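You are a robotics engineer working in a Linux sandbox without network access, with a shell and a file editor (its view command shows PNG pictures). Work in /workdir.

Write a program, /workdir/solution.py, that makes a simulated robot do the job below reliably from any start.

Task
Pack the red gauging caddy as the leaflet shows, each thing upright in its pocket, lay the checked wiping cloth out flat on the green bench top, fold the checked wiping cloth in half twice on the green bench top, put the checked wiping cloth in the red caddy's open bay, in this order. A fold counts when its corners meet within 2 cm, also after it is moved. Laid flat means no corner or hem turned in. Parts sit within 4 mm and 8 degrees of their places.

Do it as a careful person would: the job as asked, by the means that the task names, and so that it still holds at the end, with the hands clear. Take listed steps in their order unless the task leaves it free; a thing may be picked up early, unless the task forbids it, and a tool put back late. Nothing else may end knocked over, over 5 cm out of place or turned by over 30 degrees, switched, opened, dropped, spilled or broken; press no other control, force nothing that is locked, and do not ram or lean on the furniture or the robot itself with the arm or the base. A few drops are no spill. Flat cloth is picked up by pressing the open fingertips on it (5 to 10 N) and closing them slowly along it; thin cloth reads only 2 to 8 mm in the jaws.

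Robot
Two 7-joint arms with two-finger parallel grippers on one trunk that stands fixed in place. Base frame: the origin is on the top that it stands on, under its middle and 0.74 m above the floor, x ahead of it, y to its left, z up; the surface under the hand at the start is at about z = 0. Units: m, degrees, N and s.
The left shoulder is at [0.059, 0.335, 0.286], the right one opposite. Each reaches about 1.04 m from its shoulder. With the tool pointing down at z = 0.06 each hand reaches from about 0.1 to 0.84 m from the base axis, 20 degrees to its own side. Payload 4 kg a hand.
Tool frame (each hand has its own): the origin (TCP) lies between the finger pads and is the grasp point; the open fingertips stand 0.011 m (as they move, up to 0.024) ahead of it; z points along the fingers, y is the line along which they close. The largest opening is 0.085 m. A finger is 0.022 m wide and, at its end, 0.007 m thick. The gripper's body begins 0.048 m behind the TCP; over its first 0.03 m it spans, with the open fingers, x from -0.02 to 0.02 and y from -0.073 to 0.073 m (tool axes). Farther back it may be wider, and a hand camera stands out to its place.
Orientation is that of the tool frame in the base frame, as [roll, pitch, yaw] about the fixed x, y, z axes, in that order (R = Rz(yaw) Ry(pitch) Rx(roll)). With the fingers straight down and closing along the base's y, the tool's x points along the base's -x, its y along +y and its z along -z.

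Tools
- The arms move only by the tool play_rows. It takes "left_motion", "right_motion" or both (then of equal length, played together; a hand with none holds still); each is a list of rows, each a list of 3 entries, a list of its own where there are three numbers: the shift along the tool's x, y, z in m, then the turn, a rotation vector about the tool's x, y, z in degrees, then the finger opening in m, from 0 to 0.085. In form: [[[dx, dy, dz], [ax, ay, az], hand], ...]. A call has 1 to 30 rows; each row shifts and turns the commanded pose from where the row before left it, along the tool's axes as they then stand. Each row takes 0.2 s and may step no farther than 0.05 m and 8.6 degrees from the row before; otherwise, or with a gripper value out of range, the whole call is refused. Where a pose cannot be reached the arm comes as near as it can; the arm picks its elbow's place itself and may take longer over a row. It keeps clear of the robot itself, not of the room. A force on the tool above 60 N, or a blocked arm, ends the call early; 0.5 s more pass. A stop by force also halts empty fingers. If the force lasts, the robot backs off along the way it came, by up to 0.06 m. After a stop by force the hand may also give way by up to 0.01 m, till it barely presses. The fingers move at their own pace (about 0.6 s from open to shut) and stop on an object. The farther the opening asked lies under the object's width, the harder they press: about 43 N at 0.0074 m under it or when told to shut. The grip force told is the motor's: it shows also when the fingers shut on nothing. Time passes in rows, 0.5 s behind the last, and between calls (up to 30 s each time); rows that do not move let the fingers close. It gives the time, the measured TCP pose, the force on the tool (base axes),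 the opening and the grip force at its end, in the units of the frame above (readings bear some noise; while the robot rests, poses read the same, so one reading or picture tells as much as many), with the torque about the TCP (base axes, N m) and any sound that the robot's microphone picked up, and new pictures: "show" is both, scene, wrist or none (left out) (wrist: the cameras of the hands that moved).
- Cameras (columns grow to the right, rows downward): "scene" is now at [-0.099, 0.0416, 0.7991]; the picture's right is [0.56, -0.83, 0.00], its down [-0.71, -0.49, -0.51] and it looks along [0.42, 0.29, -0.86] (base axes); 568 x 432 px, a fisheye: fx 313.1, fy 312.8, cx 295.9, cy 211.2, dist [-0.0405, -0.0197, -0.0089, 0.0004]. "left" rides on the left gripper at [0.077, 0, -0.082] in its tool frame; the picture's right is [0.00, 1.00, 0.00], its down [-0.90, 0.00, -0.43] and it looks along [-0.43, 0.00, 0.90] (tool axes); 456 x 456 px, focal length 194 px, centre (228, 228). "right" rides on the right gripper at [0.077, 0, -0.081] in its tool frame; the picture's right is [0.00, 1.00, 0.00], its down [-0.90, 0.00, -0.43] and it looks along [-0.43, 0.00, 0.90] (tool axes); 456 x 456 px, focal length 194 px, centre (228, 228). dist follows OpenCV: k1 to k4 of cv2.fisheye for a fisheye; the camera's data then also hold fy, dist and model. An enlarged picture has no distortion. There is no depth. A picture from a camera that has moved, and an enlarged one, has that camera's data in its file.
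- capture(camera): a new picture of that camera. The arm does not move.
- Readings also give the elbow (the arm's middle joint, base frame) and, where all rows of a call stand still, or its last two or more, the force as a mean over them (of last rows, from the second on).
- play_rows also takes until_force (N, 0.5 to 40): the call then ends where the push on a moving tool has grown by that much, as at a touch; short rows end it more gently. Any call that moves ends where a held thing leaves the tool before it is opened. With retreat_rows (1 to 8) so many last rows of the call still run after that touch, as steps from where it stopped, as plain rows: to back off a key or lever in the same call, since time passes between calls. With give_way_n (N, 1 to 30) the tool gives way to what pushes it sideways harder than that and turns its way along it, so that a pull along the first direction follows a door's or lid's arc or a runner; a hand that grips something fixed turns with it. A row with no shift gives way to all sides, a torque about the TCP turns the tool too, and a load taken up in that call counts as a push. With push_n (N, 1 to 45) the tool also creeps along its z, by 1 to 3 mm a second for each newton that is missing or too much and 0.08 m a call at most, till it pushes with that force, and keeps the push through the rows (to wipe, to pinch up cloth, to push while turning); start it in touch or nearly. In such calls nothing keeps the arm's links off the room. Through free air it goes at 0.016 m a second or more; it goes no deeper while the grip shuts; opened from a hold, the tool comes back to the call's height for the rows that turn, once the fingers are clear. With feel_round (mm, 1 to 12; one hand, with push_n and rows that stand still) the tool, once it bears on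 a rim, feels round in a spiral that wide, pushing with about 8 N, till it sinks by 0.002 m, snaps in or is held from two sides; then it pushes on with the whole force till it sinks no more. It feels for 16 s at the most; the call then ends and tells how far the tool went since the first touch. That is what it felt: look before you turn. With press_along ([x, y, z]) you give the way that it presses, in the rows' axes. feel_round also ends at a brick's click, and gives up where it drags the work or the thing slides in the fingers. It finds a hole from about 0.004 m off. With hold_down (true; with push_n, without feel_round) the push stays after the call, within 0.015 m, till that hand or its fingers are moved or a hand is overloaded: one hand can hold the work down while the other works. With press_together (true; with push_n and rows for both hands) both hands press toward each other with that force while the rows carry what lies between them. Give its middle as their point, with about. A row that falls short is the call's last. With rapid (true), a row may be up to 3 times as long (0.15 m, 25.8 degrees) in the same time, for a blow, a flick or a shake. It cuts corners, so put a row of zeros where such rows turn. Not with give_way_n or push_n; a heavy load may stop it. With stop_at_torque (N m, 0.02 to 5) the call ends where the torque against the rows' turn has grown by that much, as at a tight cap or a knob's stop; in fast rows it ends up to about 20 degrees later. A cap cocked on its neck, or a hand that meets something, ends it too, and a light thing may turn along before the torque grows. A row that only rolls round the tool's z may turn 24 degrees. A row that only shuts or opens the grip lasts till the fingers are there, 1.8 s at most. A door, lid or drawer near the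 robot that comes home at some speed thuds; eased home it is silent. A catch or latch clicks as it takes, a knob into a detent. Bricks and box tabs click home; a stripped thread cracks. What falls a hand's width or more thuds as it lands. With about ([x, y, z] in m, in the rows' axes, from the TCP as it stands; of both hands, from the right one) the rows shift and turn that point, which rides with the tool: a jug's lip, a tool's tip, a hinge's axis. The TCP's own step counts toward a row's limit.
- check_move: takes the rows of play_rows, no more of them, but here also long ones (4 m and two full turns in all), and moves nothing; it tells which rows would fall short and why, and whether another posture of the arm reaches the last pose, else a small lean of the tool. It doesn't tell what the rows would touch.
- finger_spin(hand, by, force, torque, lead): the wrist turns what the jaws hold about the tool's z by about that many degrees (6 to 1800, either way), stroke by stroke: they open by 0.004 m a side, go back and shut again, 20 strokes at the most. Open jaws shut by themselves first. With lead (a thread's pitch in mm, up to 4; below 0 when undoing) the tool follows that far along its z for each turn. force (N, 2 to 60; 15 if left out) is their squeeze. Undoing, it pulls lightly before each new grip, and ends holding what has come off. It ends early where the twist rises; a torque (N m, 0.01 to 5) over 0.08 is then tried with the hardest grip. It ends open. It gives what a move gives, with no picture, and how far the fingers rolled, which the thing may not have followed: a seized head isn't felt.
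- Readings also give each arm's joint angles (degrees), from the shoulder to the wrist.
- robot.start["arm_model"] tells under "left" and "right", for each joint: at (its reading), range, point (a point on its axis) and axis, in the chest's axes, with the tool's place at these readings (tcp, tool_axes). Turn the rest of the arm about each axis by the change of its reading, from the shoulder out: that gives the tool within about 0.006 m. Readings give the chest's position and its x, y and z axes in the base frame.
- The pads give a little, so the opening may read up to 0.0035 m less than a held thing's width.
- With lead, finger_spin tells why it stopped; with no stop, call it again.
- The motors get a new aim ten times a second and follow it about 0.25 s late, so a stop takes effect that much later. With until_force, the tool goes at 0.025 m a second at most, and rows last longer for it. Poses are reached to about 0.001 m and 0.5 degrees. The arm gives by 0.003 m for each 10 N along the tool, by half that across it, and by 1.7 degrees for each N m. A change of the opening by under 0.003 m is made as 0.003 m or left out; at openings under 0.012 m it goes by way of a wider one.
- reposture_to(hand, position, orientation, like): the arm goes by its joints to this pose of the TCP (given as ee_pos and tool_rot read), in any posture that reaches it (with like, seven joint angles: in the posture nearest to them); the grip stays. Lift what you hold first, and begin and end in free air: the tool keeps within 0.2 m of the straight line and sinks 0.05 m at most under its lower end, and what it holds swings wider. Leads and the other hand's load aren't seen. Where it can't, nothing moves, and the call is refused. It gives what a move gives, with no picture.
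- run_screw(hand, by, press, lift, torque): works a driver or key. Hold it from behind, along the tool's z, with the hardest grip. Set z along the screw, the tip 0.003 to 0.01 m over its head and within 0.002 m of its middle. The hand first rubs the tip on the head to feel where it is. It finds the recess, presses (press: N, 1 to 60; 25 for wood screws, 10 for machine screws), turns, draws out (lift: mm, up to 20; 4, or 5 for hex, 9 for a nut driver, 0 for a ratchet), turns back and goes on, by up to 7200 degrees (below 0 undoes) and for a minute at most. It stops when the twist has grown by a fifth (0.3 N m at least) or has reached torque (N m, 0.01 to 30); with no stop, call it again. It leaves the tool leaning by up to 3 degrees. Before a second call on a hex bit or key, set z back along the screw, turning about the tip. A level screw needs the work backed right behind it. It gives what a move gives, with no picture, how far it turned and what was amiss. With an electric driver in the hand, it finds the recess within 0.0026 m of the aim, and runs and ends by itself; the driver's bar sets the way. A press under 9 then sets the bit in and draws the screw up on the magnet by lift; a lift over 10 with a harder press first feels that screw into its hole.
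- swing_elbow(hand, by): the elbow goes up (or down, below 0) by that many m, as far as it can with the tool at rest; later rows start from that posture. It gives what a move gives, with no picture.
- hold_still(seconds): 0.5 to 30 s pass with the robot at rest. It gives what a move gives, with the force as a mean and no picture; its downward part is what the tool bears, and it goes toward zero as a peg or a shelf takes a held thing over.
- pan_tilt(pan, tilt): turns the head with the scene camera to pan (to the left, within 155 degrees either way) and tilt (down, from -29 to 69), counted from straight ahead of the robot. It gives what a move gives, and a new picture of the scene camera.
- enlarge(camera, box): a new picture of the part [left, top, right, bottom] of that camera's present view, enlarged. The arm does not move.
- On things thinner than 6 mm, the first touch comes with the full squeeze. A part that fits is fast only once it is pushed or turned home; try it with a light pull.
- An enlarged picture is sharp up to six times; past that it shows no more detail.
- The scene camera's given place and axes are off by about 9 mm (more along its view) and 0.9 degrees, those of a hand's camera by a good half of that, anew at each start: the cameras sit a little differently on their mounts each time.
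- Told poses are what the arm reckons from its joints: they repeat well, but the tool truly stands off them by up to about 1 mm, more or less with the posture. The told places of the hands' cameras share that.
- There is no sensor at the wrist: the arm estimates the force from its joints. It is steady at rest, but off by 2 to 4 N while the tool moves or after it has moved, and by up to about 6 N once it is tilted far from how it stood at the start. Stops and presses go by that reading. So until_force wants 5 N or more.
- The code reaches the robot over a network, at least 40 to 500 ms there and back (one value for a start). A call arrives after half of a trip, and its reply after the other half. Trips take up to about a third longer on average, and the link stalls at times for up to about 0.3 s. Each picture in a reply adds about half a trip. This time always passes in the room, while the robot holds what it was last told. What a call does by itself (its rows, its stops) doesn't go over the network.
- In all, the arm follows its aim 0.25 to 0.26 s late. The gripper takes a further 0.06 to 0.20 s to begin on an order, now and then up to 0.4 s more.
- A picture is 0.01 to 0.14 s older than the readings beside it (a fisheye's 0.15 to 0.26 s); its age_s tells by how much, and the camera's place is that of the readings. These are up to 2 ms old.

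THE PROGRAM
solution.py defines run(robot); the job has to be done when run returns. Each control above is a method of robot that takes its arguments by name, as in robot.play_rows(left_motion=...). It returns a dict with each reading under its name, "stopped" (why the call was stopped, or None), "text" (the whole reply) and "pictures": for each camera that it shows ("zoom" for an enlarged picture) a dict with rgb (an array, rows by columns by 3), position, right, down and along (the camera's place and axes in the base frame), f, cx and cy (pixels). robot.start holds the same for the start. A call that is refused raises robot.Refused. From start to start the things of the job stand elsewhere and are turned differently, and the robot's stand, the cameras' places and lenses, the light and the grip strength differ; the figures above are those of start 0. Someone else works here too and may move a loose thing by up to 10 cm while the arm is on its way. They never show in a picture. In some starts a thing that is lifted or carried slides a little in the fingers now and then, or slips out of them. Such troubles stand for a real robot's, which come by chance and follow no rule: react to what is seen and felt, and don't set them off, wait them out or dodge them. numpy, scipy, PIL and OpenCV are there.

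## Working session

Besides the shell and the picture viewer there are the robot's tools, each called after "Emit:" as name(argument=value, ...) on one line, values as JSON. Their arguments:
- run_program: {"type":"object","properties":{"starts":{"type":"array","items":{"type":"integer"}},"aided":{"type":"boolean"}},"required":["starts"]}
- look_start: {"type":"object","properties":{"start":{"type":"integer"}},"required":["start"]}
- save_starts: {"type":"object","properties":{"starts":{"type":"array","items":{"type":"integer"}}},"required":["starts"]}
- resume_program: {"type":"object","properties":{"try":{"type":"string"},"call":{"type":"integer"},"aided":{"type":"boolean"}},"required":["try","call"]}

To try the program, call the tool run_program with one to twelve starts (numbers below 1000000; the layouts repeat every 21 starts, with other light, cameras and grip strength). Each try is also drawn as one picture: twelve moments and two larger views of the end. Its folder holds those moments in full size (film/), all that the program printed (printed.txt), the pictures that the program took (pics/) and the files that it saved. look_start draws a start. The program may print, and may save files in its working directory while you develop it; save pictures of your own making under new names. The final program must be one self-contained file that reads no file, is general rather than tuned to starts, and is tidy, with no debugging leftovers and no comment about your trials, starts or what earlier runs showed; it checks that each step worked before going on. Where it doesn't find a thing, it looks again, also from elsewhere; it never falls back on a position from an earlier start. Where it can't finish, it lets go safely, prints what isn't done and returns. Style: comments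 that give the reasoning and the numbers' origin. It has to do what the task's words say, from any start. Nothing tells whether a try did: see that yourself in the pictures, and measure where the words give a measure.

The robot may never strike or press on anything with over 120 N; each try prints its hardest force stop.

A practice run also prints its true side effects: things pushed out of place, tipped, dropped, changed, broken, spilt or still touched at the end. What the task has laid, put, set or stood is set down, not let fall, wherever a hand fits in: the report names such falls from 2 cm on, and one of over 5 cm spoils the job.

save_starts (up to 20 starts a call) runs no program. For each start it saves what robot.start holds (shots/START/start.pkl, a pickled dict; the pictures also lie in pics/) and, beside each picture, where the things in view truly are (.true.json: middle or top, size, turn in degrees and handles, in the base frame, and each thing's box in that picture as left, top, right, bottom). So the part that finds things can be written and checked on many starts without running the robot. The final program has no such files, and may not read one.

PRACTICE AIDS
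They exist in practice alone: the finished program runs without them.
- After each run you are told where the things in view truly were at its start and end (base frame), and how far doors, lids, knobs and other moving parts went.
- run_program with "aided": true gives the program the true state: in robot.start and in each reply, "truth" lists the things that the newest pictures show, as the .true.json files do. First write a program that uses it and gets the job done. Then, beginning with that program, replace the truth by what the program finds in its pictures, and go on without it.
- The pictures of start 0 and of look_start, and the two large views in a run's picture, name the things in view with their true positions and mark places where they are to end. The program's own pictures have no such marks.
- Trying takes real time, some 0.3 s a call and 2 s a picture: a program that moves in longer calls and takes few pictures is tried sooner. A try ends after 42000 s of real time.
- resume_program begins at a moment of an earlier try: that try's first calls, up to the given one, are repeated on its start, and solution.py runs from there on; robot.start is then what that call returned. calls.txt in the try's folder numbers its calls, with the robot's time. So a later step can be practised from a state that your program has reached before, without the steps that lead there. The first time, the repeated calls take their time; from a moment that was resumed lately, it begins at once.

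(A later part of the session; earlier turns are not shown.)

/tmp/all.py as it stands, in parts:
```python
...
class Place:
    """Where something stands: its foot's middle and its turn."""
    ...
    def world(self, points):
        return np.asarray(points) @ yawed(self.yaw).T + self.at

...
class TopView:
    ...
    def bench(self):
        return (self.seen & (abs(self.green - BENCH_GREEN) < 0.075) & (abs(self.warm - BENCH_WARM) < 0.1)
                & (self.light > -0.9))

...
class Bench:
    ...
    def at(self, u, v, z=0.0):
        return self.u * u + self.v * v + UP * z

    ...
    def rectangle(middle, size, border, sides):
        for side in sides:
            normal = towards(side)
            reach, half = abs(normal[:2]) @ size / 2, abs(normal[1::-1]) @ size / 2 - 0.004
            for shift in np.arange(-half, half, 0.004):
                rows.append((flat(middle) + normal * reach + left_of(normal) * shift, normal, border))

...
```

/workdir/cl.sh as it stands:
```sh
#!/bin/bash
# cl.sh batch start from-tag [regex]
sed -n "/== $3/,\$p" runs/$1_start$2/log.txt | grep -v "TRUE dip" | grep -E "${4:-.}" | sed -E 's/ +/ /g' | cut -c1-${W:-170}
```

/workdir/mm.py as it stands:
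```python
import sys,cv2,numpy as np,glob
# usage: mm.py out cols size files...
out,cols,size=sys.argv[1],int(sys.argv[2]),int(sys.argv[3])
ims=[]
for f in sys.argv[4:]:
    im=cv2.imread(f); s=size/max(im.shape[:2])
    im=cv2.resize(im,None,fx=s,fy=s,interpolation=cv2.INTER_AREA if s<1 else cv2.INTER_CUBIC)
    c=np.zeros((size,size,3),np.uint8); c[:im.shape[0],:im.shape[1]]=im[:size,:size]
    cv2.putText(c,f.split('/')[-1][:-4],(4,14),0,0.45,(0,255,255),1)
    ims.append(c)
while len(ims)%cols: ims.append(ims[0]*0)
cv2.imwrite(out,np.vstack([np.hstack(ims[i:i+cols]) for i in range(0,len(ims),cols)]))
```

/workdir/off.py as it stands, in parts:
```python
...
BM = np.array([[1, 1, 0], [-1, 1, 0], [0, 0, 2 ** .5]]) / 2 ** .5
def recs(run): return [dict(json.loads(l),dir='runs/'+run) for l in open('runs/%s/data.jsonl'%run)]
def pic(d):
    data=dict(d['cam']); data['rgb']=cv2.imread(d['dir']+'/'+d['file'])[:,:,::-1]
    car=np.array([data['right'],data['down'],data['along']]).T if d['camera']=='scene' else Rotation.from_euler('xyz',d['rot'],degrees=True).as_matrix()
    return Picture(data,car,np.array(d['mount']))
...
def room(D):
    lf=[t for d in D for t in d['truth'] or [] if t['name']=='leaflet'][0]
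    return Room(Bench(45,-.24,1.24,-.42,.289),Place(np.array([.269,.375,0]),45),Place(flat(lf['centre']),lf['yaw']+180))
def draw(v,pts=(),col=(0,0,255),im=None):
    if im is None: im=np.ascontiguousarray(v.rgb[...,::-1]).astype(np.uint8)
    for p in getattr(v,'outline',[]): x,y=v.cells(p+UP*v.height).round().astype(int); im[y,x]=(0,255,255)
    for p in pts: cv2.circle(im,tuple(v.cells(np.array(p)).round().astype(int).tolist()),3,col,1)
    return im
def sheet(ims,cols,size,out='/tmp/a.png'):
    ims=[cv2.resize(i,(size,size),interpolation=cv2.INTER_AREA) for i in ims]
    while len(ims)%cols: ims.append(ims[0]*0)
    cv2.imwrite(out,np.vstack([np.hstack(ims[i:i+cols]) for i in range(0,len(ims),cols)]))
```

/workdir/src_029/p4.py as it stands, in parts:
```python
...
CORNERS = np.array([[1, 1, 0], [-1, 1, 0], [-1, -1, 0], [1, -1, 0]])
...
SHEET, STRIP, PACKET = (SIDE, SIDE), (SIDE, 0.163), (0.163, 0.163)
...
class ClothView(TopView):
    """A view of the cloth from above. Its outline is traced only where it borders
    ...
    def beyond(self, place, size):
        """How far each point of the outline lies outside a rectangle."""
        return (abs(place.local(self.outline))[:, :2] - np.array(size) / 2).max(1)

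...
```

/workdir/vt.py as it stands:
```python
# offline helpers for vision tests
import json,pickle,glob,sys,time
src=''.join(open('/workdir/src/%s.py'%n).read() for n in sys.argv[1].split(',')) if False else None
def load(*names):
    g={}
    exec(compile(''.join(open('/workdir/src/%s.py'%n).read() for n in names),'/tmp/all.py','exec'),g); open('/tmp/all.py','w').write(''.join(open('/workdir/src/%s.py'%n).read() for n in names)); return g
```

```bash
cd /workdir && cat src/p4.py src/p5.py
```

```text
# ---------------------------------------------------------------- seeing the cloth

# The cloth is a square with eight checks to a side. Of two opposite hems one runs
# along the outer edge of a blue stripe, whose middle lies STRIPE from it.
SIDE, CHECK, STRIPE = 0.316, 0.0395, 0.0065
CORNERS = np.array([[1, 1, 0], [-1, 1, 0], [-1, -1, 0], [1, -1, 0]])
# Its outline when flat, folded once and folded twice.
SHEET, STRIP, PACKET = (SIDE, SIDE), (SIDE, 0.163), (0.163, 0.163)


def mirrored(vectors, along):
    """Level vectors mirrored about a direction."""
    normal = left_of(along)
    return vectors - 2 * np.multiply.outer(vectors @ normal, normal)


def match_checks(view, guess, points, sides, face=1):
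    """Where a part of the cloth lies, by its checks, and how well they agree (up to 1).
    The points count from a corner or a hem's middle; face is -1 for the back."""
    wave = np.cos(2 * np.pi * (points[:, :2] + sides * STRIPE) / CHECK).sum(1)

    def score(place):
        warm = view.read(view.warm, place.world(points * [1, face, 1]))
        return -np.corrcoef(wave, warm)[0, 1] if warm.std() > 0 else 0.0

    # A wider search could lock on to the next check.
    shifts = np.arange(-0.012, 0.013, 0.006)
    starts = [guess.moved(change) for change in itertools.product(shifts, shifts, (-6, 0, 6))]
    return climb(score, max(starts, key=score), 0.003, 0.0003)


@dataclass
class Flap:
    """A corner that is turned in: where its tip lies and where it belongs, and at
    both places the directions of its longer and its shorter hem."""
    tip: np.ndarray
    hems: np.ndarray
    home: np.ndarray
    home_hems: np.ndarray

    @property
    def reach(self):
        return length(self.home - self.tip)


class ClothView(TopView):
    """A view of the cloth from above. Its outline is traced only where it borders
    on the bench top: the floor and the leaflet are too like it in colour."""

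    def __init__(self, picture, centre, room, half=0.3, cell=0.001):
        super().__init__(picture, centre, half, cell, height=0.003)
        self.bench_top = room.bench
        box = block(CADDY_SIZE) + 0.003 * np.sign(block(CADDY_SIZE))
        hidden = self.silhouette(room.caddy.world(box)) | self.grown(self.silhouette(room.leaflet.world(LEAFLET)), 0.02)
        # Where an over-exposed picture clips the bench's green, its red is still under the cloth's.
        red, green, _ = np.moveaxis(cv2.GaussianBlur(self.rgb, (0, 0), 1.0), -1, 0)
        lit = self.seen & (self.warm < 0.15) & (self.light > -1.3)
        self.top = lit & np.where(green > 249, red < 247, self.green > 0.065)
        plain = lit & ~self.top & ~hidden
        plain &= self.grid @ room.bench.v < room.bench.edge - 0.003
        self.blue = -self.warm
        self.mask = np.zeros_like(plain)
        # The cloth is the patch with stripes, which make its blueness vary.
        for blob in self.blobs(self.opened(self.closed(plain, 0.003), 0.008), 0.004):
            inside = cv2.fillPoly(np.zeros(plain.shape, np.uint8), [blob.astype(np.int32)], 1) > 0
            if self.blue[inside].std() > 0.04:
                self.mask = ndimage.binary_fill_holes(self.closed(plain & self.grown(inside, 0.008), 0.014))
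                break
        self.area = self.mask.sum() * cell ** 2
        self.outline = flat(self.grid[self.mask & self.grown(self.top, 2 * cell)])
        self.middle = flat(self.grid[self.mask].mean(0)) if self.area else None

    def bench_edge(self):
        """Where the green ends toward the free edge, in this view, or None."""
        bench, steps = self.bench_top, np.arange(-0.03, 0.03, self.cell)
        middle = self.grid.mean((0, 1)) @ bench.u
        lines = np.array([bench.at(middle + u, bench.edge) + np.outer(steps, bench.v)
                          for u in np.arange(-0.2, 0.2, 0.005)])
        green = self.read(self.top, lines)
        clean = (self.read(self.seen, lines).min(1) > 0.5) & (green[:, :8].min(1) > 0.5) & (green[:, -8:].max(1) < 0.5)
        return bench.edge + steps[0] + np.median(green[clean].sum(1) - 0.5) * self.cell if clean.sum() > 10 else None

    def beyond(self, place, size):
        """How far each point of the outline lies outside a rectangle."""
        return (abs(place.local(self.outline))[:, :2] - np.array(size) / 2).max(1)

    def rectangle(self, size, yaws):
        """The rectangle that holds the whole outline and has most of it on its sides."""
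        def score(place):
            out = self.beyond(place, size)
            return np.mean(1 / (1 + (out / 0.003) ** 2) - np.clip(out - 0.003, 0, 0.03) * 100)

        starts = []
        for yaw in yaws:
            local = (self.outline @ yawed(yaw))[:, :2]
            ends = np.array([local.min(0) + np.array(size) / 2, local.max(0) - np.array(size) / 2])
            starts += [Place(yawed(yaw) @ [x, y, 0], yaw) for x in ends[:, 0] for y in ends[:, 1]]
        return climb(score, max(starts, key=score), 0.004, 0.0005)[0]

    def sheet(self):
        """Where the cloth would lie if it were flat. Wrinkles draw it together, so
        the square is centred on it where it nearly spans the square."""
        place = self.rectangle(SHEET, self.bench_top.yaw + np.arange(-25, 65, 3))
        low, high = np.percentile(place.local(self.outline), (0.3, 99.7), axis=0)
        return Place(place.world(np.where(high - low > SIDE - 0.04, (low + high) / 2, 0)), place.yaw)

    def shortfalls(self, place, size):
        """How far the cloth stays from each corner of a rectangle, less what the
        corner juts over the bench's edge."""
        cloth, corners = flat(self.grid[self.mask]), place.world(CORNERS * [*size, 0] / 2)
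        jutting = np.maximum(corners @ self.bench_top.v - self.bench_top.edge + 0.003, 0)
        return np.array([np.linalg.norm(cloth - corner, axis=1).min() for corner in corners]) - jutting

    def fills(self, place, size):
        """Whether the cloth has this rectangle's shape, to within the 0.02 that a fold allows."""
        return self.shortfalls(place, size).max() < 0.022 and np.percentile(self.beyond(place, size), 98) < 0.012

    def blue_sides(self, sheet):
        """For the sheet's x and y, 1 if the hem on the plus side is the blue one, else -1."""
        local, sides = sheet.local(self.outline), []
        depths = 0.002 + np.arange(20) * CHECK / 20
        for axis in np.eye(3)[:2]:
            on_hem = abs(local @ axis) > SIDE / 2 - 0.015
            inward = -np.outer(np.sign(local[on_hem] @ axis), depths)
            blue = self.read(self.blue, sheet.world(local[on_hem, None] + inward[..., None] * axis))
            sides.append(1 if (blue * np.sin(2 * np.pi * inward / CHECK)).sum() < 0 else -1)
        return np.array(sides)

    def flaps(self, sheet):
        """The corners that are turned in. Each lies mirrored about the crease that
        cuts it off the sheet's square, and its own checks then tell exactly where."""
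        sides, found = self.blue_sides(sheet), []
        ends = flat(cv2.approxPolyDP(hull(self.outline[:, :2] * 1000), 6, True)[:, 0]) / 1000
        edges = np.linspace(ends, np.roll(ends, 1, 0), 12)[1:-1]
        for corner in CORNERS[self.shortfalls(sheet, SHEET) > 0.022]:
            home = sheet.world(corner * SIDE / 2)
            crease = edges[:, np.linalg.norm(edges - home, axis=2).min(0).argmin()]
            on, along = crease[0], unit(crease[-1] - crease[0])
            outward = left_of(along) * np.sign((home - on) @ left_of(along))
            tip = Place(on + mirrored(home - on, along) + UP * 0.006, bearing(mirrored(towards(sheet.yaw), along)))
            points = patch((0.004, 0.1), (0.004, 0.1), 0, 24) * -corner
            points = points[(Place(home, sheet.yaw).world(points) - on) @ outward > 0.015]
            if len(points) > 60:
                better, agreement = match_checks(self, tip, points, sides, -1)
                tip = better if agreement > 0.5 else tip
            hems = np.array(sorted(np.diag(-corner)[:2], key=lambda hem: abs(yawed(sheet.yaw) @ hem @ outward)))
            found.append(Flap(flat(tip.at), (hems * [1, -1, 1]) @ yawed(tip.yaw).T, home, hems @ yawed(sheet.yaw).T))
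        return sorted(found, key=lambda flap: -flap.reach)


# ---------------------------------------------------------------- laying the cloth flat

def fingers_at(point, rot, opening=0.0):
    """The TCP that puts the fingertips at a point, their lower edge at its height.
    They are 0.022 wide."""
    return point - rot[:, 2] * fingertip(opening) + UP * 0.011 * abs(rot[2, 0])


def heading_across(point, line, wish=180):
    """The left hand's heading with the jaws closing along a line; of the two,
    the one whose last joint stands nearer to `wish`."""
    return min((bearing(line) - 90, bearing(line) + 90), key=lambda h: abs(wrist_turn("left", point, h) - wish))


ONE_RIDGE = (0.0012, 0.0045)  # what the jaws read on one pinched-up layer


class Spreader(Worker):
    """Finds the cloth and lays it flat, with the left hand: the right one reaches
    only the cloth's nearest hem."""

    def spot_at(self, beyond, inside, height=0.0):
        """A point that far beyond the caddy and that far inside the bench's free edge."""
        bench = self.room.bench
        return bench.at(self.room.caddy.at @ bench.u + CADDY_SIZE[0] / 2 + beyond, bench.edge - inside, height)

    def look_down(self, centre, turn=0):
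        """A view from 0.4 above. The picture's short way lies along the bench, and
        its free part's middle is 0.043 beside the camera's aim."""
        rig, heading = self.rig, self.room.bench.yaw + 195 + turn
        turn = wrist_turn("left", centre, heading)
        self.travel("left", *self.viewpoint("left", centre + towards(heading) * 0.043, 0.4, turn), OPEN)
        return ClothView(rig.look_closely("left", rig.look("left"), centre + rings((0.24, 0))), centre, self.room)

    def see_cloth(self, centre):
        """A view with the cloth in its middle. Where it is not near the expected
        place, the hand turns, and then searches the bench's free side."""
        places = [centre, centre] + [self.spot_at(beyond, 0.2) for beyond in (0.2, 0.4, -0.45)]
        for centre, turn in zip(places, (0, -40, 0, 0, 0)):
            view = self.look_down(centre, turn)
            if view.area and length(view.middle - centre) > 0.05:
                view = self.look_down(view.middle)
            if len(view.outline) > 200:
                self.room.bench.note_edge(view.bench_edge())
                return view
        raise GiveUp("the cloth was not found")

    def land(self, hand, point, rot, opening):
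        """Set the open fingertips down on the cloth until they bear with 5 N."""
        if not self.travel(hand, fingers_at(flat(point) + UP * 0.05, rot, opening), rot, opening):
            raise GiveUp("the cloth is out of the %s hand's reach" % hand)
        self.rig.move(hand, [(fingers_at(flat(point) + UP * 0.009, rot, opening), rot, None)])
        self.rig.move(hand, [(fingers_at(flat(point) - UP * 0.006, rot, opening), rot, None)], until_force=5.0)

    def pinch(self, hand, point, rot, opening):
        """Press the fingertips on the cloth and shut them slowly; gives what they read."""
        self.land(hand, point, rot, opening)
        self.rig.jaws(hand, [opening, *np.arange(opening, 0.011, -0.009), 0], push_n=6,
                      press_along=(rot.T @ -UP).tolist())
        return self.rig.width(hand)

    def unpinch(self, hand):
        """Cloth clings to jaws that open by less than 0.035."""
        self.rig.jaws(hand, [0.04] * 3)
        self.rig.move(hand, [(self.rig.pose(hand)[0] + UP * 0.05, None, None)], step=0.015)

    def slide(self, point, line, legs, opening=OPEN):
        """Press both fingertips on the cloth, along a line, and take it through
        legs of a place and a turn. It clings to the pads more than to the bench."""
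        heading = heading_across(point, line, 180 - legs[-1][1] / 2)
        self.land("left", point, attitude(heading), opening)
        height = self.rig.pose("left")[0][2]
        self.rig.move("left", [(flat(place) + UP * height, attitude(heading + turn), None) for place, turn in legs],
                      step=0.01, turn=5, push_n=7)
        self.rig.rise("left", height + 0.055)

    def smooth(self, point, outward):
        """One fingertip pins the cloth while the other wipes outward as the jaws open."""
        rig = self.rig
        rot = attitude(heading_across(point, outward, wrist_turn("left", point, heading_and_lean(rig.pose("left")[1])[0])))
        self.land("left", point + outward * 0.006, rot, 0.012)
        level = rig.pose("left")[0][2] - fingertip(0.012)
        way = [(flat(point) + outward * opening / 2 + UP * (level + fingertip(opening)), rot, opening)
               for opening in np.linspace(0.012, 0.07, 9)[1:]]
        rig.move("left", way + way[-1:], push_n=5)
        rig.rise("left", way[-1][0][2] + 0.04)

    def turn_back(self, flap, attempt):
        """Pinch a large flap up by its tip and lay it back where it belongs. So near
        the tip, with one finger just off its long hem, the layer under it stays."""
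        rig = self.rig
        along, across, opening = ((0.012, 0.014, 0.032), (0.012, 0.012, 0.03), (0.014, 0.016, 0.036))[attempt % 3]
        (long, short), (home_long, home_short) = flap.hems, flap.home_hems
        point = flap.tip + long * along + short * across
        turn = wrap(bearing(home_long) - bearing(long))
        heading = heading_across(point, short, 180 - turn / 2)
        self.pinch("left", point, attitude(heading), opening)
        rig.move("left", [(point + UP * 0.06 + unit(flap.home - flap.tip) * 0.012 + long * 0.005, None, None)], step=0.02)
        if not ONE_RIDGE[0] < rig.width("left") < ONE_RIDGE[1]:
            rig.move("left", [(point + UP * 0.03, None, None)], step=0.02)
            return self.unpinch("left")
        # A low arc, with the long hem a little slack, that ends 0.03 too far across
        # it: a taut or upright hem would stay turned in as a narrow strip.
        goal = flap.home + home_long * (along + 0.006) + home_short * (across + opening / 2 - 0.03)
        way = []
        for share in np.linspace(0.2, 1, 9):
            gone = (1 - np.cos(np.pi * share)) / 2
            height = 0.325 * length(flap.home - point) * abs(np.sin(np.pi * share)) ** 0.8 + 0.002 + 0.006 * gone
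            rot = attitude(heading + turn * share)
            way.append((fingers_at(point + (goal - point) * gone + UP * height, rot), rot, None))
        rig.move("left", way, step=0.02)
        self.unpinch("left")
        self.smooth(goal + home_short * 0.04, -home_short)

    def brush_out(self, flap, attempt):
        """Brush a small flap open with the shut fingers, which pass just over the flat
        cloth, from on the flap; or else lower, and from behind its tip."""
        outward = unit(flap.home - flap.tip)
        start, height = flap.tip - outward * 0.015, 0.0055
        if attempt == 0:
            start, height = flap.tip + unit(flap.hems.sum(0)) * 0.02 + outward * max(0, flap.reach / 2 - 0.065), 0.008
        rot = attitude(heading_across(start, outward))
        begin, end = (fingers_at(point + UP * height, rot) for point in (start, flap.home + outward * 0.012))
        self.travel("left", begin + UP * 0.04, rot, 0.0)
        self.rig.move("left", [(begin, rot, None)])
        self.rig.move("left", [(end, rot, None), (end + UP * 0.04, rot, None)], step=0.015)

    def spread(self):
        """Open the turned-in corners, the largest first, at a spot with room all round."""
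        spot, yaw = self.spot_at(0.234, 0.19), self.room.bench.yaw + 22
        centre, pinched, brushed, pointed = spot, 0, 0, None
        for _ in range(12):
            view = self.see_cloth(centre)
            sheet = view.sheet()
            flaps, centre = view.flaps(sheet), sheet.at
            if not flaps:
                break
            large = flaps[0].reach > 0.19
            if length(sheet.at - spot) > (0.02 if large else 0.07) or large and abs(yaw - sheet.yaw) > 6:
                # The fingers press along the diagonal without flaps. The cloth lags in a turn.
                lag = np.clip(0.4 * (yaw - sheet.yaw), -6, 6)
                line = left_of(unit(flaps[0].home - sheet.at))
                self.slide(sheet.at, line, [(spot, (yaw - sheet.yaw + lag) * large)])
                centre = spot
            elif large:
                self.turn_back(flaps[0], pinched)
                pinched, pointed = pinched + 1, flaps[0].home + flaps[0].home_hems[0] * SIDE
            else:
                self.brush_out(flaps[0], brushed)
                brushed += 1
        else:
            raise GiveUp("the cloth does not lie flat")
        if pointed is not None:
            # The crease has left wrinkles at its pointed end; a short tow draws them out.
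            corner = min(sheet.world(CORNERS * SIDE / 2), key=lambda corner: length(corner - pointed))
            outward = unit(corner - sheet.at)
            self.slide(corner - outward * 0.056, left_of(outward), [(corner - outward * 0.031, 0)], 0.04)
            view = self.see_cloth(sheet.at)
        return view
```

```bash
cd /workdir && cat src/p6.py
```

```text
# ---------------------------------------------------------------- folding and stowing

# The first fold: the pinches' way as pairs of how far they are across the bench
# and how high. The cloth hangs free from 0.155 on.
HANGING = ((-0.01, 0.04), (-0.06, 0.11), (-0.11, 0.155), (-0.135, 0.155))
# Laying it down, with a third figure for how far the hands have rolled over with it.
LAYING = ((-0.135, 0.143), (-0.085, 0.133), (-0.04, 0.11, 0.4), (0, 0.07, 0.8), (0.028, 0.033, 1), (0.04, 0.016, 1))
LEAVING = ((0.052, 0.036, 0.8), (0.04, 0.05))
# The pinched ridge stays standing; a pass of the open fingers lays it over.
BRUSHING = ((0.028, 0.009), (0.08, 0.009), (0.08, 0.06))
ROLL = {"left": 35, "right": 18}
HEM_INSET = {"left": 0.0125, "right": 0.0145}
MID_SHIFT = {"left": -0.002, "right": -0.002}
# Lifting a gripped edge off the bench: its way inward, its height, and the tool's
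# pitch. The tool stands up early, so that the edge's free ends drape backward.
PAGE_RISE = ((0.005, 0.016, 45), (0.02, 0.03, 85), (0.045, 0.045, 115), (0.08, 0.072, 122), (0.108, 0.1, 120))
HANG_RISE = ((0.002, 0.018, 45), (0.01, 0.038, 80), (0.028, 0.06, 90), (0.055, 0.087, 90), (0.09, 0.112, 90),
             (0.115, 0.16, 90), (0.1, 0.22, 90))
# Into the bay: how far the fingertips are toward its outer wall from its middle, and how high.
STOWING = ((0.174, 0.22), (0.164, 0.185), (0.104, 0.165), (0.044, 0.125), (-0.008, 0.07), (-0.052, 0.016))
PAGE_GRIP, PAGE_TWIST, STOW_GRIP = 0.05, 15, 0.018


class Folder(Spreader):
    """Folds the flat cloth twice and lays it in the bay."""

    def place_sheet(self, view):
        """Slide the flat cloth until the right hand reaches the middle of its near hem.
        The fingers lead by 0.07: a flat cloth that is turned on the spot rucks up."""
        bench, goal = self.room.bench, self.spot_at(0.073, 0.216)
        for _ in range(5):
            sheet = view.sheet()
            if not view.fills(sheet, SHEET):
                raise GiveUp("the cloth does not lie flat")
            turn = np.clip(sheet.yaw - bench.yaw, 3, 20) + bench.yaw - sheet.yaw
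            shift = goal + towards(sheet.yaw + turn) * SIDE / 2 - sheet.at
            if abs(shift @ bench.u) < 0.008 and abs(shift @ bench.v) < 0.014 and abs(turn) < 5:
                return view, sheet
            lead = unit(shift) * 0.07
            self.slide(sheet.at + lead, left_of(lead), [(sheet.at + shift + yawed(turn) @ lead, 1.6 * turn)])
            view = self.see_cloth(sheet.at + shift)
        raise GiveUp("the cloth could not be slid within reach of both hands")

    def pinch_hem(self, hand, sheet, sides, rot):
        """Pinch up the middle of the far hem (left hand) or the near one (right), and
        give that place, or None. The hand's camera finds it by the checks, to 0.001."""
        rig, end = self.rig, 1 if hand == "left" else -1
        middle = Place(sheet.world([end * SIDE / 2, 0, 0.002]), sheet.yaw)
        checks = patch((-0.004 * end, -0.055 * end), (-CHECK, CHECK), 0, 20)
        for _ in range(2):
            self.travel(hand, fingers_at(middle.at, rot) - rot[:, 2] * 0.12, rot, OPEN)
            view = TopView(rig.look_closely(hand, rig.look(hand), middle.world(checks * 1.3)), middle.at, 0.1, 0.0005)
            better, agreement = match_checks(view, middle, checks, sides)
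            middle = better if agreement > 0.5 else middle
            point = flat(middle.world([-end * HEM_INSET[hand], MID_SHIFT[hand], 0]))
            if 0.0017 < self.pinch(hand, point, rot, 0.038) < 0.006:
                return point
            self.undo_pinch(hand)
        return None

    def undo_pinch(self, hand):
        """Opening while they press, the fingertips draw the ridge flat again."""
        rot = self.rig.pose(hand)[1]
        self.rig.jaws(hand, np.arange(0.012, 0.05, 0.009), push_n=6, press_along=(rot.T @ -UP).tolist())
        self.rig.move(hand, [(self.rig.pose(hand)[0] + UP * 0.05, None, None)], step=0.015)

    def hem_attitudes(self, yaw, lean):
        """Both hands lean toward the robot, to reach; their cameras are on the far side."""
        return [attitude(yaw + 180, -towards(yaw) * angle) for angle in (18, lean)]

    def pinch_hems(self, view):
        """Both hands' pinches: their places, and how far the right hand leans."""
        for _ in range(3):
            view, sheet = self.place_sheet(view)
            near = sheet.world([0.016 - SIDE / 2, 0, 0])
            lean = next((angle for angle in range(38, 48) for rot in self.hem_attitudes(sheet.yaw, angle)[1:]
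                         if in_reach("right", fingers_at(near, rot), rot)), 48)
            left_rot, right_rot = self.hem_attitudes(sheet.yaw, lean)
            sides = view.blue_sides(sheet)
            far = self.pinch_hem("left", sheet, sides, left_rot)
            if far is not None:
                near = self.pinch_hem("right", sheet, sides, right_rot)
                if near is not None:
                    return far, near, lean
                self.undo_pinch("left")
                self.park("right")
            view = self.see_cloth(sheet.at)
        raise GiveUp("the cloth could not be pinched for its first fold")

    def fold_once(self, view):
        """Pinch the middles of two opposite hems, lift until the halves hang side by
        side, and lay them down sideways. They then match by their own weight."""
        rig, bench = self.rig, self.room.bench
        far, near, lean = self.pinch_hems(view)
        span, yaw = length(far - near) - 0.002, bearing(far - near)
        spot, spot_yaw = self.spot_at(0.085, 0.225), bench.yaw + 10

        def go(stations, step, opening, shares=itertools.repeat(1)):
            ways = {hand: [] for hand in HANDS}
            for (across, height, *rolled), share in zip(stations, shares):
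                point = near + (spot - near) * share + towards(spot_yaw + 90) * across + UP * height
                heading = yaw + (spot_yaw - yaw) * share
                rots = self.hem_attitudes(heading, lean + (44 - lean) * share + 3 * sum(rolled))
                for hand, rot, out in zip(HANDS, rots, (span, 0)):
                    rot = tilted(towards(heading + 90) * ROLL[hand] * sum(rolled)) @ rot
                    ways[hand].append((fingers_at(point + towards(heading) * out, rot), rot, opening))
            rig.play(rig.rows(ways, step, 8))

        go(HANGING, 0.02, 0.0, shares=(0, 0.5, 1, 1))
        go(LAYING, 0.012, 0.0)
        go(LAYING[-1:] * 4, 0.02, 0.04)
        go(LEAVING, 0.015, 0.04)
        go(BRUSHING, 0.012, 0.04)
        self.park("right")
        return self.see_cloth(Place(spot, spot_yaw).world([0.14, -0.035, 0])), spot_yaw

    def slide_to_edge(self, view, size, yaw, goal):
        """Slide and turn the folded cloth, which lies at about that yaw, to a place
        at the bench's edge. It turns while it is still 0.05 inside."""
        bench = self.room.bench
        for _ in range(5):
            place = view.rectangle(size, yaw + np.arange(-15, 16, 3))
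            if not view.fills(place, size):
                raise GiveUp("the cloth's fold is not neat")
            turn, shift = wrap(goal.yaw - place.yaw), goal.at - place.at
            # Every slide shifts the layers a little, so the limits are wide.
            if abs(turn) < 8 and -0.005 < shift @ bench.v < 0.004 and abs(shift @ bench.u) < 0.02:
                return place
            legs = [(goal.at, turn)]
            if abs(turn) > 20:
                # The packet swings on by 2 degrees as it goes over the edge.
                turn -= 2 * (size == PACKET)
                legs = [(goal.at - bench.v * 0.05 + bench.u * 0.025 * (size == STRIP), turn), (goal.at, turn)]
            self.slide(place.at, towards(place.yaw), legs)
            view, yaw = self.see_cloth(goal.at), goal.yaw
        raise GiveUp("the cloth could not be slid to the bench's edge")

    def on_edge(self, point, inward):
        """Where the fingertips belong on a line across the bench's edge: so far
        outside that the lower finger, 0.022 wide, just misses the bench."""
        bench = self.room.bench
        clear = bench.edge + 0.0005 + 0.011 * abs(inward @ bench.u)
        return point + inward * (clear - point @ bench.v) / (inward @ bench.v)

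    def grip_overhang(self, point, inward, pitch, opening):
        """Take all layers by their faces where they jut over the bench's edge, with the
        tool nearly level. Gives the tool's heading, or None if it holds nothing."""
        rig, heading = self.rig, heading_across(point, inward)
        rot = attitude(heading, inward * (pitch - 90))
        grip = fingers_at(point, rot)
        outside = grip - inward * 0.035
        self.travel("left", outside + UP * 0.1, rot, opening)
        rig.move("left", [(outside + UP * height, rot, None) for height in (0.05, 0, -0.004)])
        rig.move("left", [(grip - UP * 0.004, rot, None)], step=0.02)
        rig.move("left", [(grip - UP * 0.002, rot, 0.04), (grip, rot, 0.02)] + [(grip, rot, 0.0)] * 4)
        if 0.001 < rig.width("left") < 0.015:
            return heading
        rig.move("left", [(grip, rot, opening)] * 3 + [(outside, rot, None), (outside + UP * 0.1, rot, None)], step=0.02)
        return None

    def fold_again(self, view, yaw):
        """Slide the strip's far end over the bench's edge, take it there, and turn it
        like a page until its corners lie on those of the other end."""
        rig, bench = self.rig, self.room.bench
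        # 0.025 of overhang stands out stiffly; from 0.03 on it droops. The lower
        # layer juts out 0.007 farther than the upper one.
        goal = Place(self.spot_at(0.179, SIDE / 2 - 0.018), bench.yaw + 90)
        for _ in range(3):
            strip = self.slide_to_edge(view, STRIP, yaw, goal)
            inward, spine = -towards(strip.yaw), towards(strip.yaw + 90)
            lying = strip.world([0.005 - SIDE / 2, 0.004 - STRIP[1] / 2 + PAGE_GRIP, 0])
            start = self.on_edge(lying, inward)
            heading = self.grip_overhang(start + UP * 0.002, inward, 15, 0.06)
            if heading is not None:
                break
            view, yaw = self.see_cloth(goal.at), goal.yaw
        else:
            raise GiveUp("the cloth could not be gripped for its second fold")
        # The jaws hold what lies beyond their tips, and that much they stop short.
        end = lying - spine * 0.003 - inward * (SIDE - length(start - lying) + 0.002)
        radius = length(end - start) / 2
        arc = [(radius * (1 + np.sin(angle)), 0.92 * radius * np.cos(angle) + 0.004 + 0.014 * np.sin(angle), 120)
               for angle in np.radians(np.arange(0, 91, 15))]
        way = []
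        for gone, height, pitch in list(PAGE_RISE) + arc:
            # On the way the edge is twisted, so that its longer free part trails.
            twist = PAGE_TWIST * np.clip(min(gone / 0.03, (2 * radius - gone) / 0.08), 0, 1)
            rot = attitude(heading + twist, inward * (pitch - 90))
            way.append((fingers_at(start + unit(end - start) * gone + UP * height, rot), rot, None))
        rig.move("left", way, step=0.015)
        point, rot = rig.pose("left")
        back = point - rot[:, 2] * 0.045
        rig.move("left", [(point, rot, 0.038)] * 3 + [(back, rot, None), (back + UP * 0.04, rot, None)], step=0.015)
        return self.see_cloth(strip.world([-SIDE / 4, 0, 0])), strip.yaw

    def stow(self, view, yaw):
        """Take the packet by its four long hems, so that its layers cannot shift, let
        it hang, and draw it in over the bay's outer wall, which keeps it flat."""
        rig, bench, caddy = self.rig, self.room.bench, self.room.caddy
        goal = Place(self.spot_at(0.154, PACKET[0] / 2 - 0.023), bench.yaw + 180)
        for _ in range(3):
            packet = self.slide_to_edge(view, PACKET, yaw, goal)
            inward = towards(packet.yaw + 90)
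            start = self.on_edge(packet.world([-STOW_GRIP, 0, 0]), inward)
            heading = self.grip_overhang(start + UP * 0.004, inward, 12, 0.065)
            if heading is not None:
                break
            view, yaw = self.see_cloth(goal.at), goal.yaw
        else:
            raise GiveUp("the folded cloth could not be gripped")
        way = []
        for gone, height, pitch in HANG_RISE:
            rot = attitude(heading, inward * (pitch - 90))
            way.append((fingers_at(start + inward * gone + UP * height, rot), rot, None))
        rig.move("left", way, step=0.015)
        heading += wrap(caddy.yaw + 180 - packet.yaw)
        bay, outward = caddy.world(BAY_MIDDLE), towards(caddy.yaw + 90)
        tips = [bay + bench.u * STOW_GRIP + outward * out + UP * height for out, height in STOWING]
        rots = [attitude(heading, lean_to_reach("left", tip + UP * fingertip(0))) for tip in tips]
        way = [(fingers_at(tip, rot), rot, None) for tip, rot in zip(tips, rots)]
        rig.move("left", [(way[0][0] + bench.u * 0.11 - outward * 0.03, rots[0], None)] + way[:2], step=0.025)
        rig.move("left", way[2:], step=0.013)
        # As the jaws open the hand gives way, so that the inner finger stays put.
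        point, rot = rig.pose("left")
        free = point + UP * 0.003 + outward * 0.016
        rig.move("left", [(point + outward * 0.007, rot, 0.018)] + [(free, rot, 0.036)] * 3
                 + [(free + UP * 0.08, rot, None)], step=0.012)

    def is_stowed(self):
        """Whether cloth covers a packet's worth of the bay's red floor, and none of its rim."""
        rig, caddy = self.rig, self.room.caddy
        bay = caddy.world(BAY_MIDDLE)
        self.travel("left", *self.viewpoint("left", bay, 0.33), OPEN)
        view = TopView(rig.look_closely("left", rig.look("left"), bay + rings((0.15, 0))), bay, 0.2, 0.001, 0.015)
        cloth = view.seen & (view.warm < 0.12) & (view.green > -0.08) & (view.green < 0.065) & (view.light > -0.8)
        floor = caddy.world(BAY_MIDDLE + patch((-0.095, 0.095), (-0.095, 0.095), 0.015, 40))
        rim = caddy.world(BAY_MIDDLE + np.vstack([patch((-0.1, 0.1), (0.1, 0.1), CADDY_SIZE[2], 20)]
                                                 + [patch((x, x), (-0.08, 0.1), CADDY_SIZE[2], 20) for x in (-0.1, 0.1)]))
        return view.read(cloth, floor).mean() * 0.19 ** 2 / (SIDE / 2) ** 2, view.read(cloth, rim).mean()
```

```bash
cd /workdir && for s in 93 100; do echo "--- $s"; W=190 ./cl.sh 030 $s fold_once | grep -v "^.* #[0-9]* left" | grep -v untwist; done
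```

```text
--- 93
560.9 == fold_once
560.9 sheet 798,134,0 yaw 12.4 true in sheet 153,152 -160,160 -153,-159 161,-147
560.9 fills True 0.4,0.6,1.5,11.2 beyond -1.0
569.4 slide 767,72,0 [('754,44,0', 0)]
572.8 see #344 area 0.96 mid 784,110,0 edge 289.1 byaw 45.0 edge err 0.1
572.8 CL seen 904,305,-1 599,233,1 670,-78,10 974,1,1 open 1.0 top 0.01
572.8 sheet 788,109,0 yaw 11.6 true in sheet 153,169 -160,160 -153,-159 161,-142
572.8 fills True 0.7,0.5,1.1,14.7 beyond 0.5
583.8 pinch left 926,147,0 w 2.5
583.8 CL pinched left #353 tip 928,147,5 923,288,1 612,235,1 692,-71,10 985,45,2 open 0.91 top 0.026
583.8 hem left sides [1 1] pinch - true middle -14.7,-3.5 hem len 311 [-30. 52. 15. 84. -13. 28. -9.]
594.7 #359 right 395.5,507.2,26.0 w 37.4 F [-1.8 -0.2 0.4] stopped in row 1 (right hand): the force on the tool changed by as muc
601.6 pinch right 653,82,0 w 2.5
601.6 CL pinched right #362 tip 655,84,9 919,288,1 608,219,1 678,-57,9 982,39,1 open 0.88 top 0.028
601.6 hem right sides [1 1] pinch - true middle 1.4,-0.8 hem len 317 [ 74. 77. 11. 36. 3. 26. -21.]
606.4 CL both PAIRS 2-1 -4,-38 3-0 -22,-15 len 302 959,6,18 656,-65,5 663,-103,9 941,-15,24 open 0.14 top 0.173
606.4 SHORT2 right -0.3,-1.6,-5.7 [62. 58. 4. 53. 3. 26. -8.] None
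612.2 CL both PAIRS 2-1 -4,-6 3-0 -13,3 len 313 958,26,1 647,-35,1 644,-42,10 945,27,3 open 0.51 top 0.031
612.2 NEAR right caddy 9
613.7 CL both PAIRS 2-1 -3,-6 3-0 -14,3 len 312 958,26,1 647,-36,1 645,-42,10 944,26,3 open 0.52 top 0.02
619.2 CL both PAIRS 2-1 -3,-6 3-0 -14,3 len 312 958,26,1 647,-36,1 645,-42,10 944,26,3 open 0.52 top 0.02
623.2 CL both PAIRS 2-1 -4,-6 3-0 -11,-4 len 314 958,26,1 647,-36,1 644,-43,10 948,21,3 open 0.52 top 0.017
632.2 see #371 area 0.51 mid 784,63,0 edge 289.0 byaw 45.0 edge err -0.0
632.2 CL seen PAIRS 2-1 -4,-6 3-0 -11,-4 len 314 958,26,1 647,-36,1 644,-43,10 948,21,3 open 0.52 top 0.017
632.2 == fold_again
632.2 rect 784,67,0 yaw 11.8 true in rect 162,-76 -156,-73 -160,-80 151,-79
632.2 fills True 6.9,0.5,1.7,5.0 beyond 4.1
644.9 slide 784,67,0 [('761,99,0', 78), ('736,149,0', 78)]
647.2 see #379 area 0.48 mid 739,136,0 edge 289.0 byaw 45.0 edge err 0.0
647.2 CL seen PAIRS 2-1 -3,-6 3-0 -11,-4 len 311 815,306,-3 808,-8,1 815,-11,10 819,296,3 open 0.53 top 0.017
647.2 rect 737,123,0 yaw 87.6 true in rect 186,-71 -128,-77 -131,-83 176,-75
647.2 fills False 0.4,16.6,23.1,4.6 beyond 2.2
647.2 GIVEUP the cloth's fold is not neat
647.2 real 2489.543024301529
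--- 100
823.5 == fold_once
823.5 sheet 752,83,0 yaw 10.0 true in sheet 159,157 -156,160 -151,-159 163,-150
823.5 fills True 3.1,1.6,3.4,9.3 beyond -0.3
831.9 slide 813,118,0 [('844,136,0', 0)]
834.6 see #432 area 0.97 mid 780,98,0 edge 287.0 byaw 45.2 edge err 0.6
834.6 CL seen 910,282,1 601,229,1 660,-81,10 967,-23,1 open 1.0 top 0.01
834.6 sheet 780,99,0 yaw 11.2 true in sheet 163,154 -150,162 -153,-154 160,-156
834.6 fills True 2.5,6.6,3.6,4.0 beyond -0.7
851.2 pinch left 924,125,0 w 2.2
851.2 CL pinched left #441 tip 925,125,4 927,267,1 614,233,1 679,-78,10 977,18,1 open 0.92 top 0.022
851.2 hem left sides [1 1] pinch - true middle -15.0,-1.2 hem len 311 [-34. 52. 4. 83. 6. 28. -25.]
862.2 #447 right 395.4,497.2,25.5 w 38.5 F [ 0.2 -0.8 3.8] stopped in row 1 (right hand): the force on the tool changed by as muc
878.3 pinch right 645,75,0 w 3.3
878.3 CL pinched right #450 tip 646,75,7 919,265,1 607,204,1 662,-65,7 972,8,1 open 0.87 top 0.024
878.3 hem right sides [1 1] pinch - true middle -2.0,-2.3 hem len 317 [ 71. 77. 1. 34. 16. 32. -26.]
882.5 CL both PAIRS 2-1 -3,-29 3-0 -23,-20 len 303 962,-1,18 659,-76,11 664,-105,13 945,-26,20 open 0.15 top 0.173
882.5 SHORT2 right -0.2,-0.6,-4.1 [ 58. 58. -6. 53. 16. 26. -15.] None
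888.0 CL both PAIRS 2-1 -6,-10 3-0 -3,-4 len 317 957,33,1 647,-29,1 643,-40,10 955,28,3 open 0.5 top 0.035
888.0 NEAR right caddy 10
889.5 CL both PAIRS 2-1 -3,-9 3-0 -3,-8 len 317 957,33,1 647,-30,1 646,-40,11 956,24,3 open 0.52 top 0.017
891.8 CL both PAIRS 2-1 -3,-9 3-0 -3,-8 len 317 957,33,1 647,-30,1 646,-40,12 956,24,3 open 0.52 top 0.017
895.3 CL both PAIRS 2-1 -5,-7 3-0 -3,-8 len 316 957,32,1 648,-31,1 644,-39,11 955,23,3 open 0.52 top 0.017
904.3 see #459 area 0.51 mid 782,66,0 edge 287.0 byaw 45.2 edge err 0.6
904.3 CL seen PAIRS 2-1 -5,-7 3-0 -3,-8 len 316 957,32,1 648,-31,1 644,-39,11 955,23,3 open 0.52 top 0.017
904.3 == fold_again
904.3 rect 783,63,0 yaw 10.8 true in rect 165,-64 -150,-68 -155,-75 162,-72
904.3 fills True 3.7,0.0,6.1,10.9 beyond 4.4
917.6 slide 783,63,0 [('758,100,0', 79), ('733,149,0', 79)]
919.9 see #467 area 0.48 mid 732,138,0 edge 287.0 byaw 45.2 edge err 0.5
919.9 CL seen PAIRS 2-1 -5,-6 3-0 -3,-8 len 313 803,309,-4 803,-3,1 810,-8,11 811,306,3 open 0.53 top 0.017
919.9 rect 732,125,0 yaw 88.6 true in rect 186,-66 -126,-75 -130,-81 183,-75
919.9 fills False 0.6,17.1,25.7,6.1 beyond 2.3
919.9 GIVEUP the cloth's fold is not neat
919.9 real 3187.152127981186
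```

```bash
cd /workdir && for s in 88 89 90 93 94 96 97 98 99 100 101 102; do echo "--- $s"; W=120 ./cl.sh 030 $s fold_once "CL seen (PAIRS|SPREAD)|END|stowed" | awk '{printf "%s | ", ($4=="PAIRS"? "P "$6" "$8 : ($4=="SPREAD" ? $3" S"$5 : $2" "$3" "$4))} END {print ""}'; done
```

```text
--- 88
P -7,-6 -4,-1 | P -6,-6 -4,-1 | seen S14 | seen S14 | stowed (np.float32(0.96096325), np.float32(0.019168215)) | END S12 | 
--- 89
P -5,-26 -1,-5 | P -4,-24 1,-5 | seen S26 | seen S25 | stowed (np.float32(0.8535544), np.float32(0.15052365)) | CL END 535,74,5 | 
--- 90

--- 93
P -4,-6 -11,-4 | P -3,-6 -11,-4 | 
--- 94

--- 96
P -7,-2 -3,-5 | P -6,-3 -2,-5 | seen S15 | seen S15 | stowed (np.float32(0.9456364), np.float32(0.11858591)) | END S16 | 
--- 97
P -6,-4 -2,-6 | P -7,-4 -2,-7 | P -6,-3 -1,-6 | seen S12 | seen S12 | stowed (np.float32(0.93972796), np.float32(0.023503039)) | END S14 | 
--- 98
P -5,-6 -2,-5 | P -4,-5 -1,-5 | seen S10 | seen S9 | stowed (np.float32(0.95645523), np.float32(0.10361454)) | END S13 | 
--- 99
P -5,-3 -2,-2 | P -4,-3 -0,-3 | seen S11 | seen S11 | stowed (np.float32(0.94460225), np.float32(0.0)) | END S10 | 
--- 100
P -5,-7 -3,-8 | P -5,-6 -3,-8 | 
--- 101
P -9,-3 -4,-14 | P -9,-3 -4,-13 | seen S15 | seen S15 | stowed (np.float32(0.99409956), np.float32(0.08710551)) | END S14 | 
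--- 102
P -5,-7 -2,-5 | P -4,-6 -1,-5 | seen S10 | seen S11 | stowed (np.float32(0.93560845), np.float32(0.09314758)) | END S14 | 
```

```bash
cd /workdir && cat off.py | head -60; ls runs/030_start93/ | grep -E "p37[0-9]"; ls runs/030_start100/ | grep -E "p46[0-9]"; python mm.py /tmp/a.png 2 600 runs/030_start93/p379_leftZ.png runs/030_start100/p467_leftZ.png
```

```text
# offline access to whole-try pictures
from vt import *
globals().update(load('p0','p1','p2','p3','p4','p5')); np.set_printoptions(precision=1,suppress=True,linewidth=200)
BM = np.array([[1, 1, 0], [-1, 1, 0], [0, 0, 2 ** .5]]) / 2 ** .5
def recs(run): return [dict(json.loads(l),dir='runs/'+run) for l in open('runs/%s/data.jsonl'%run)]
def pic(d):
    data=dict(d['cam']); data['rgb']=cv2.imread(d['dir']+'/'+d['file'])[:,:,::-1]
    car=np.array([data['right'],data['down'],data['along']]).T if d['camera']=='scene' else Rotation.from_euler('xyz',d['rot'],degrees=True).as_matrix()
    return Picture(data,car,np.array(d['mount']))
def cloth(d): return next((t for t in d['truth'] or [] if 'cloth' in t['name']),None)
def room(D):
    lf=[t for d in D for t in d['truth'] or [] if t['name']=='leaflet'][0]
    return Room(Bench(45,-.24,1.24,-.42,.289),Place(np.array([.269,.375,0]),45),Place(flat(lf['centre']),lf['yaw']+180))
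def draw(v,pts=(),col=(0,0,255),im=None):
    if im is None: im=np.ascontiguousarray(v.rgb[...,::-1]).astype(np.uint8)
    for p in getattr(v,'outline',[]): x,y=v.cells(p+UP*v.height).round().astype(int); im[y,x]=(0,255,255)
    for p in pts: cv2.circle(im,tuple(v.cells(np.array(p)).round().astype(int).tolist()),3,col,1)
    return im
def sheet(ims,cols,size,out='/tmp/a.png'):
    ims=[cv2.resize(i,(size,size),interpolation=cv2.INTER_AREA) for i in ims]
    while len(ims)%cols: ims.append(ims[0]*0)
    cv2.imwrite(out,np.vstack([np.hstack(ims[i:i+cols]) for i in range(0,len(ims),cols)]))
p370_left.png
p371_leftZ.png
p378_left.png
p379_leftZ.png
p466_left.png
p467_leftZ.png
```

View /tmp/a.png

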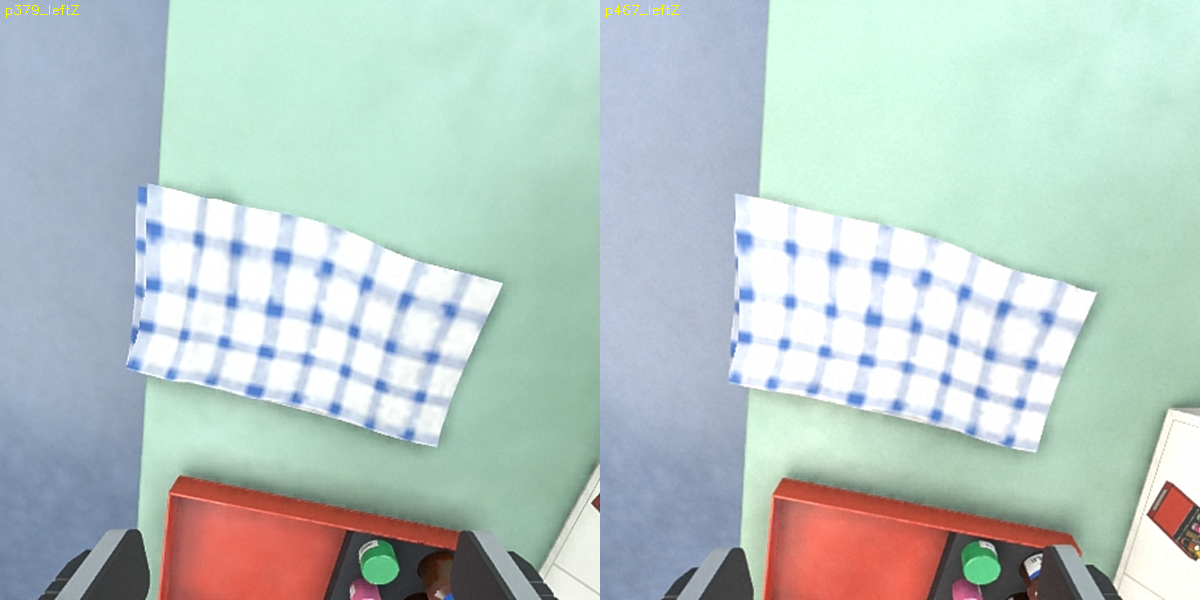

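```bash
cd /workdir && cat > t10.py <<'EOF'
from off import *
globals().update(load('p0','p1','p2','p3','p4'))
ims=[]
for run,f in (('030_start93','p379_leftZ.png'),('030_start100','p467_leftZ.png')):
    D=recs(run); d=[x for x in D if x['file']==f][0]; R=room(D)
    v=ClothView(pic(d),R.bench.at(.735,.149),R)
    p=v.rectangle(STRIP,135+np.arange(-15,16,3)); print(p.at@BM.T*1000,p.yaw)
    def score(place):
        out=v.beyond(place,STRIP); return np.mean(1/(1+(out/.003)**2)-np.clip(out-.003,0,.03)*100)
    print([round(score(Place(p.at+R.bench.v*s,p.yaw)),2) for s in np.arange(-.004,.04,.004)])
    ims.append(draw(v,p.world(CORNERS*[*STRIP,0]/2)))
sheet(ims,2,600)
EOF
python t10.py
```

```text
[737.7 150.3   0. ] 132.4
[np.float64(0.1), np.float64(0.11), np.float64(0.1), np.float64(0.07), np.float64(0.04), np.float64(0.0), np.float64(-0.04), np.float64(-0.11), np.float64(-0.18), np.float64(-0.23), np.float64(-0.26)]
[731.6 123.9   0. ] 133.6
[np.float64(0.17), np.float64(0.17), np.float64(0.16), np.float64(0.15), np.float64(0.15), np.float64(0.15), np.float64(0.16), np.float64(0.17), np.float64(0.16), np.float64(0.12), np.float64(0.09)]
```

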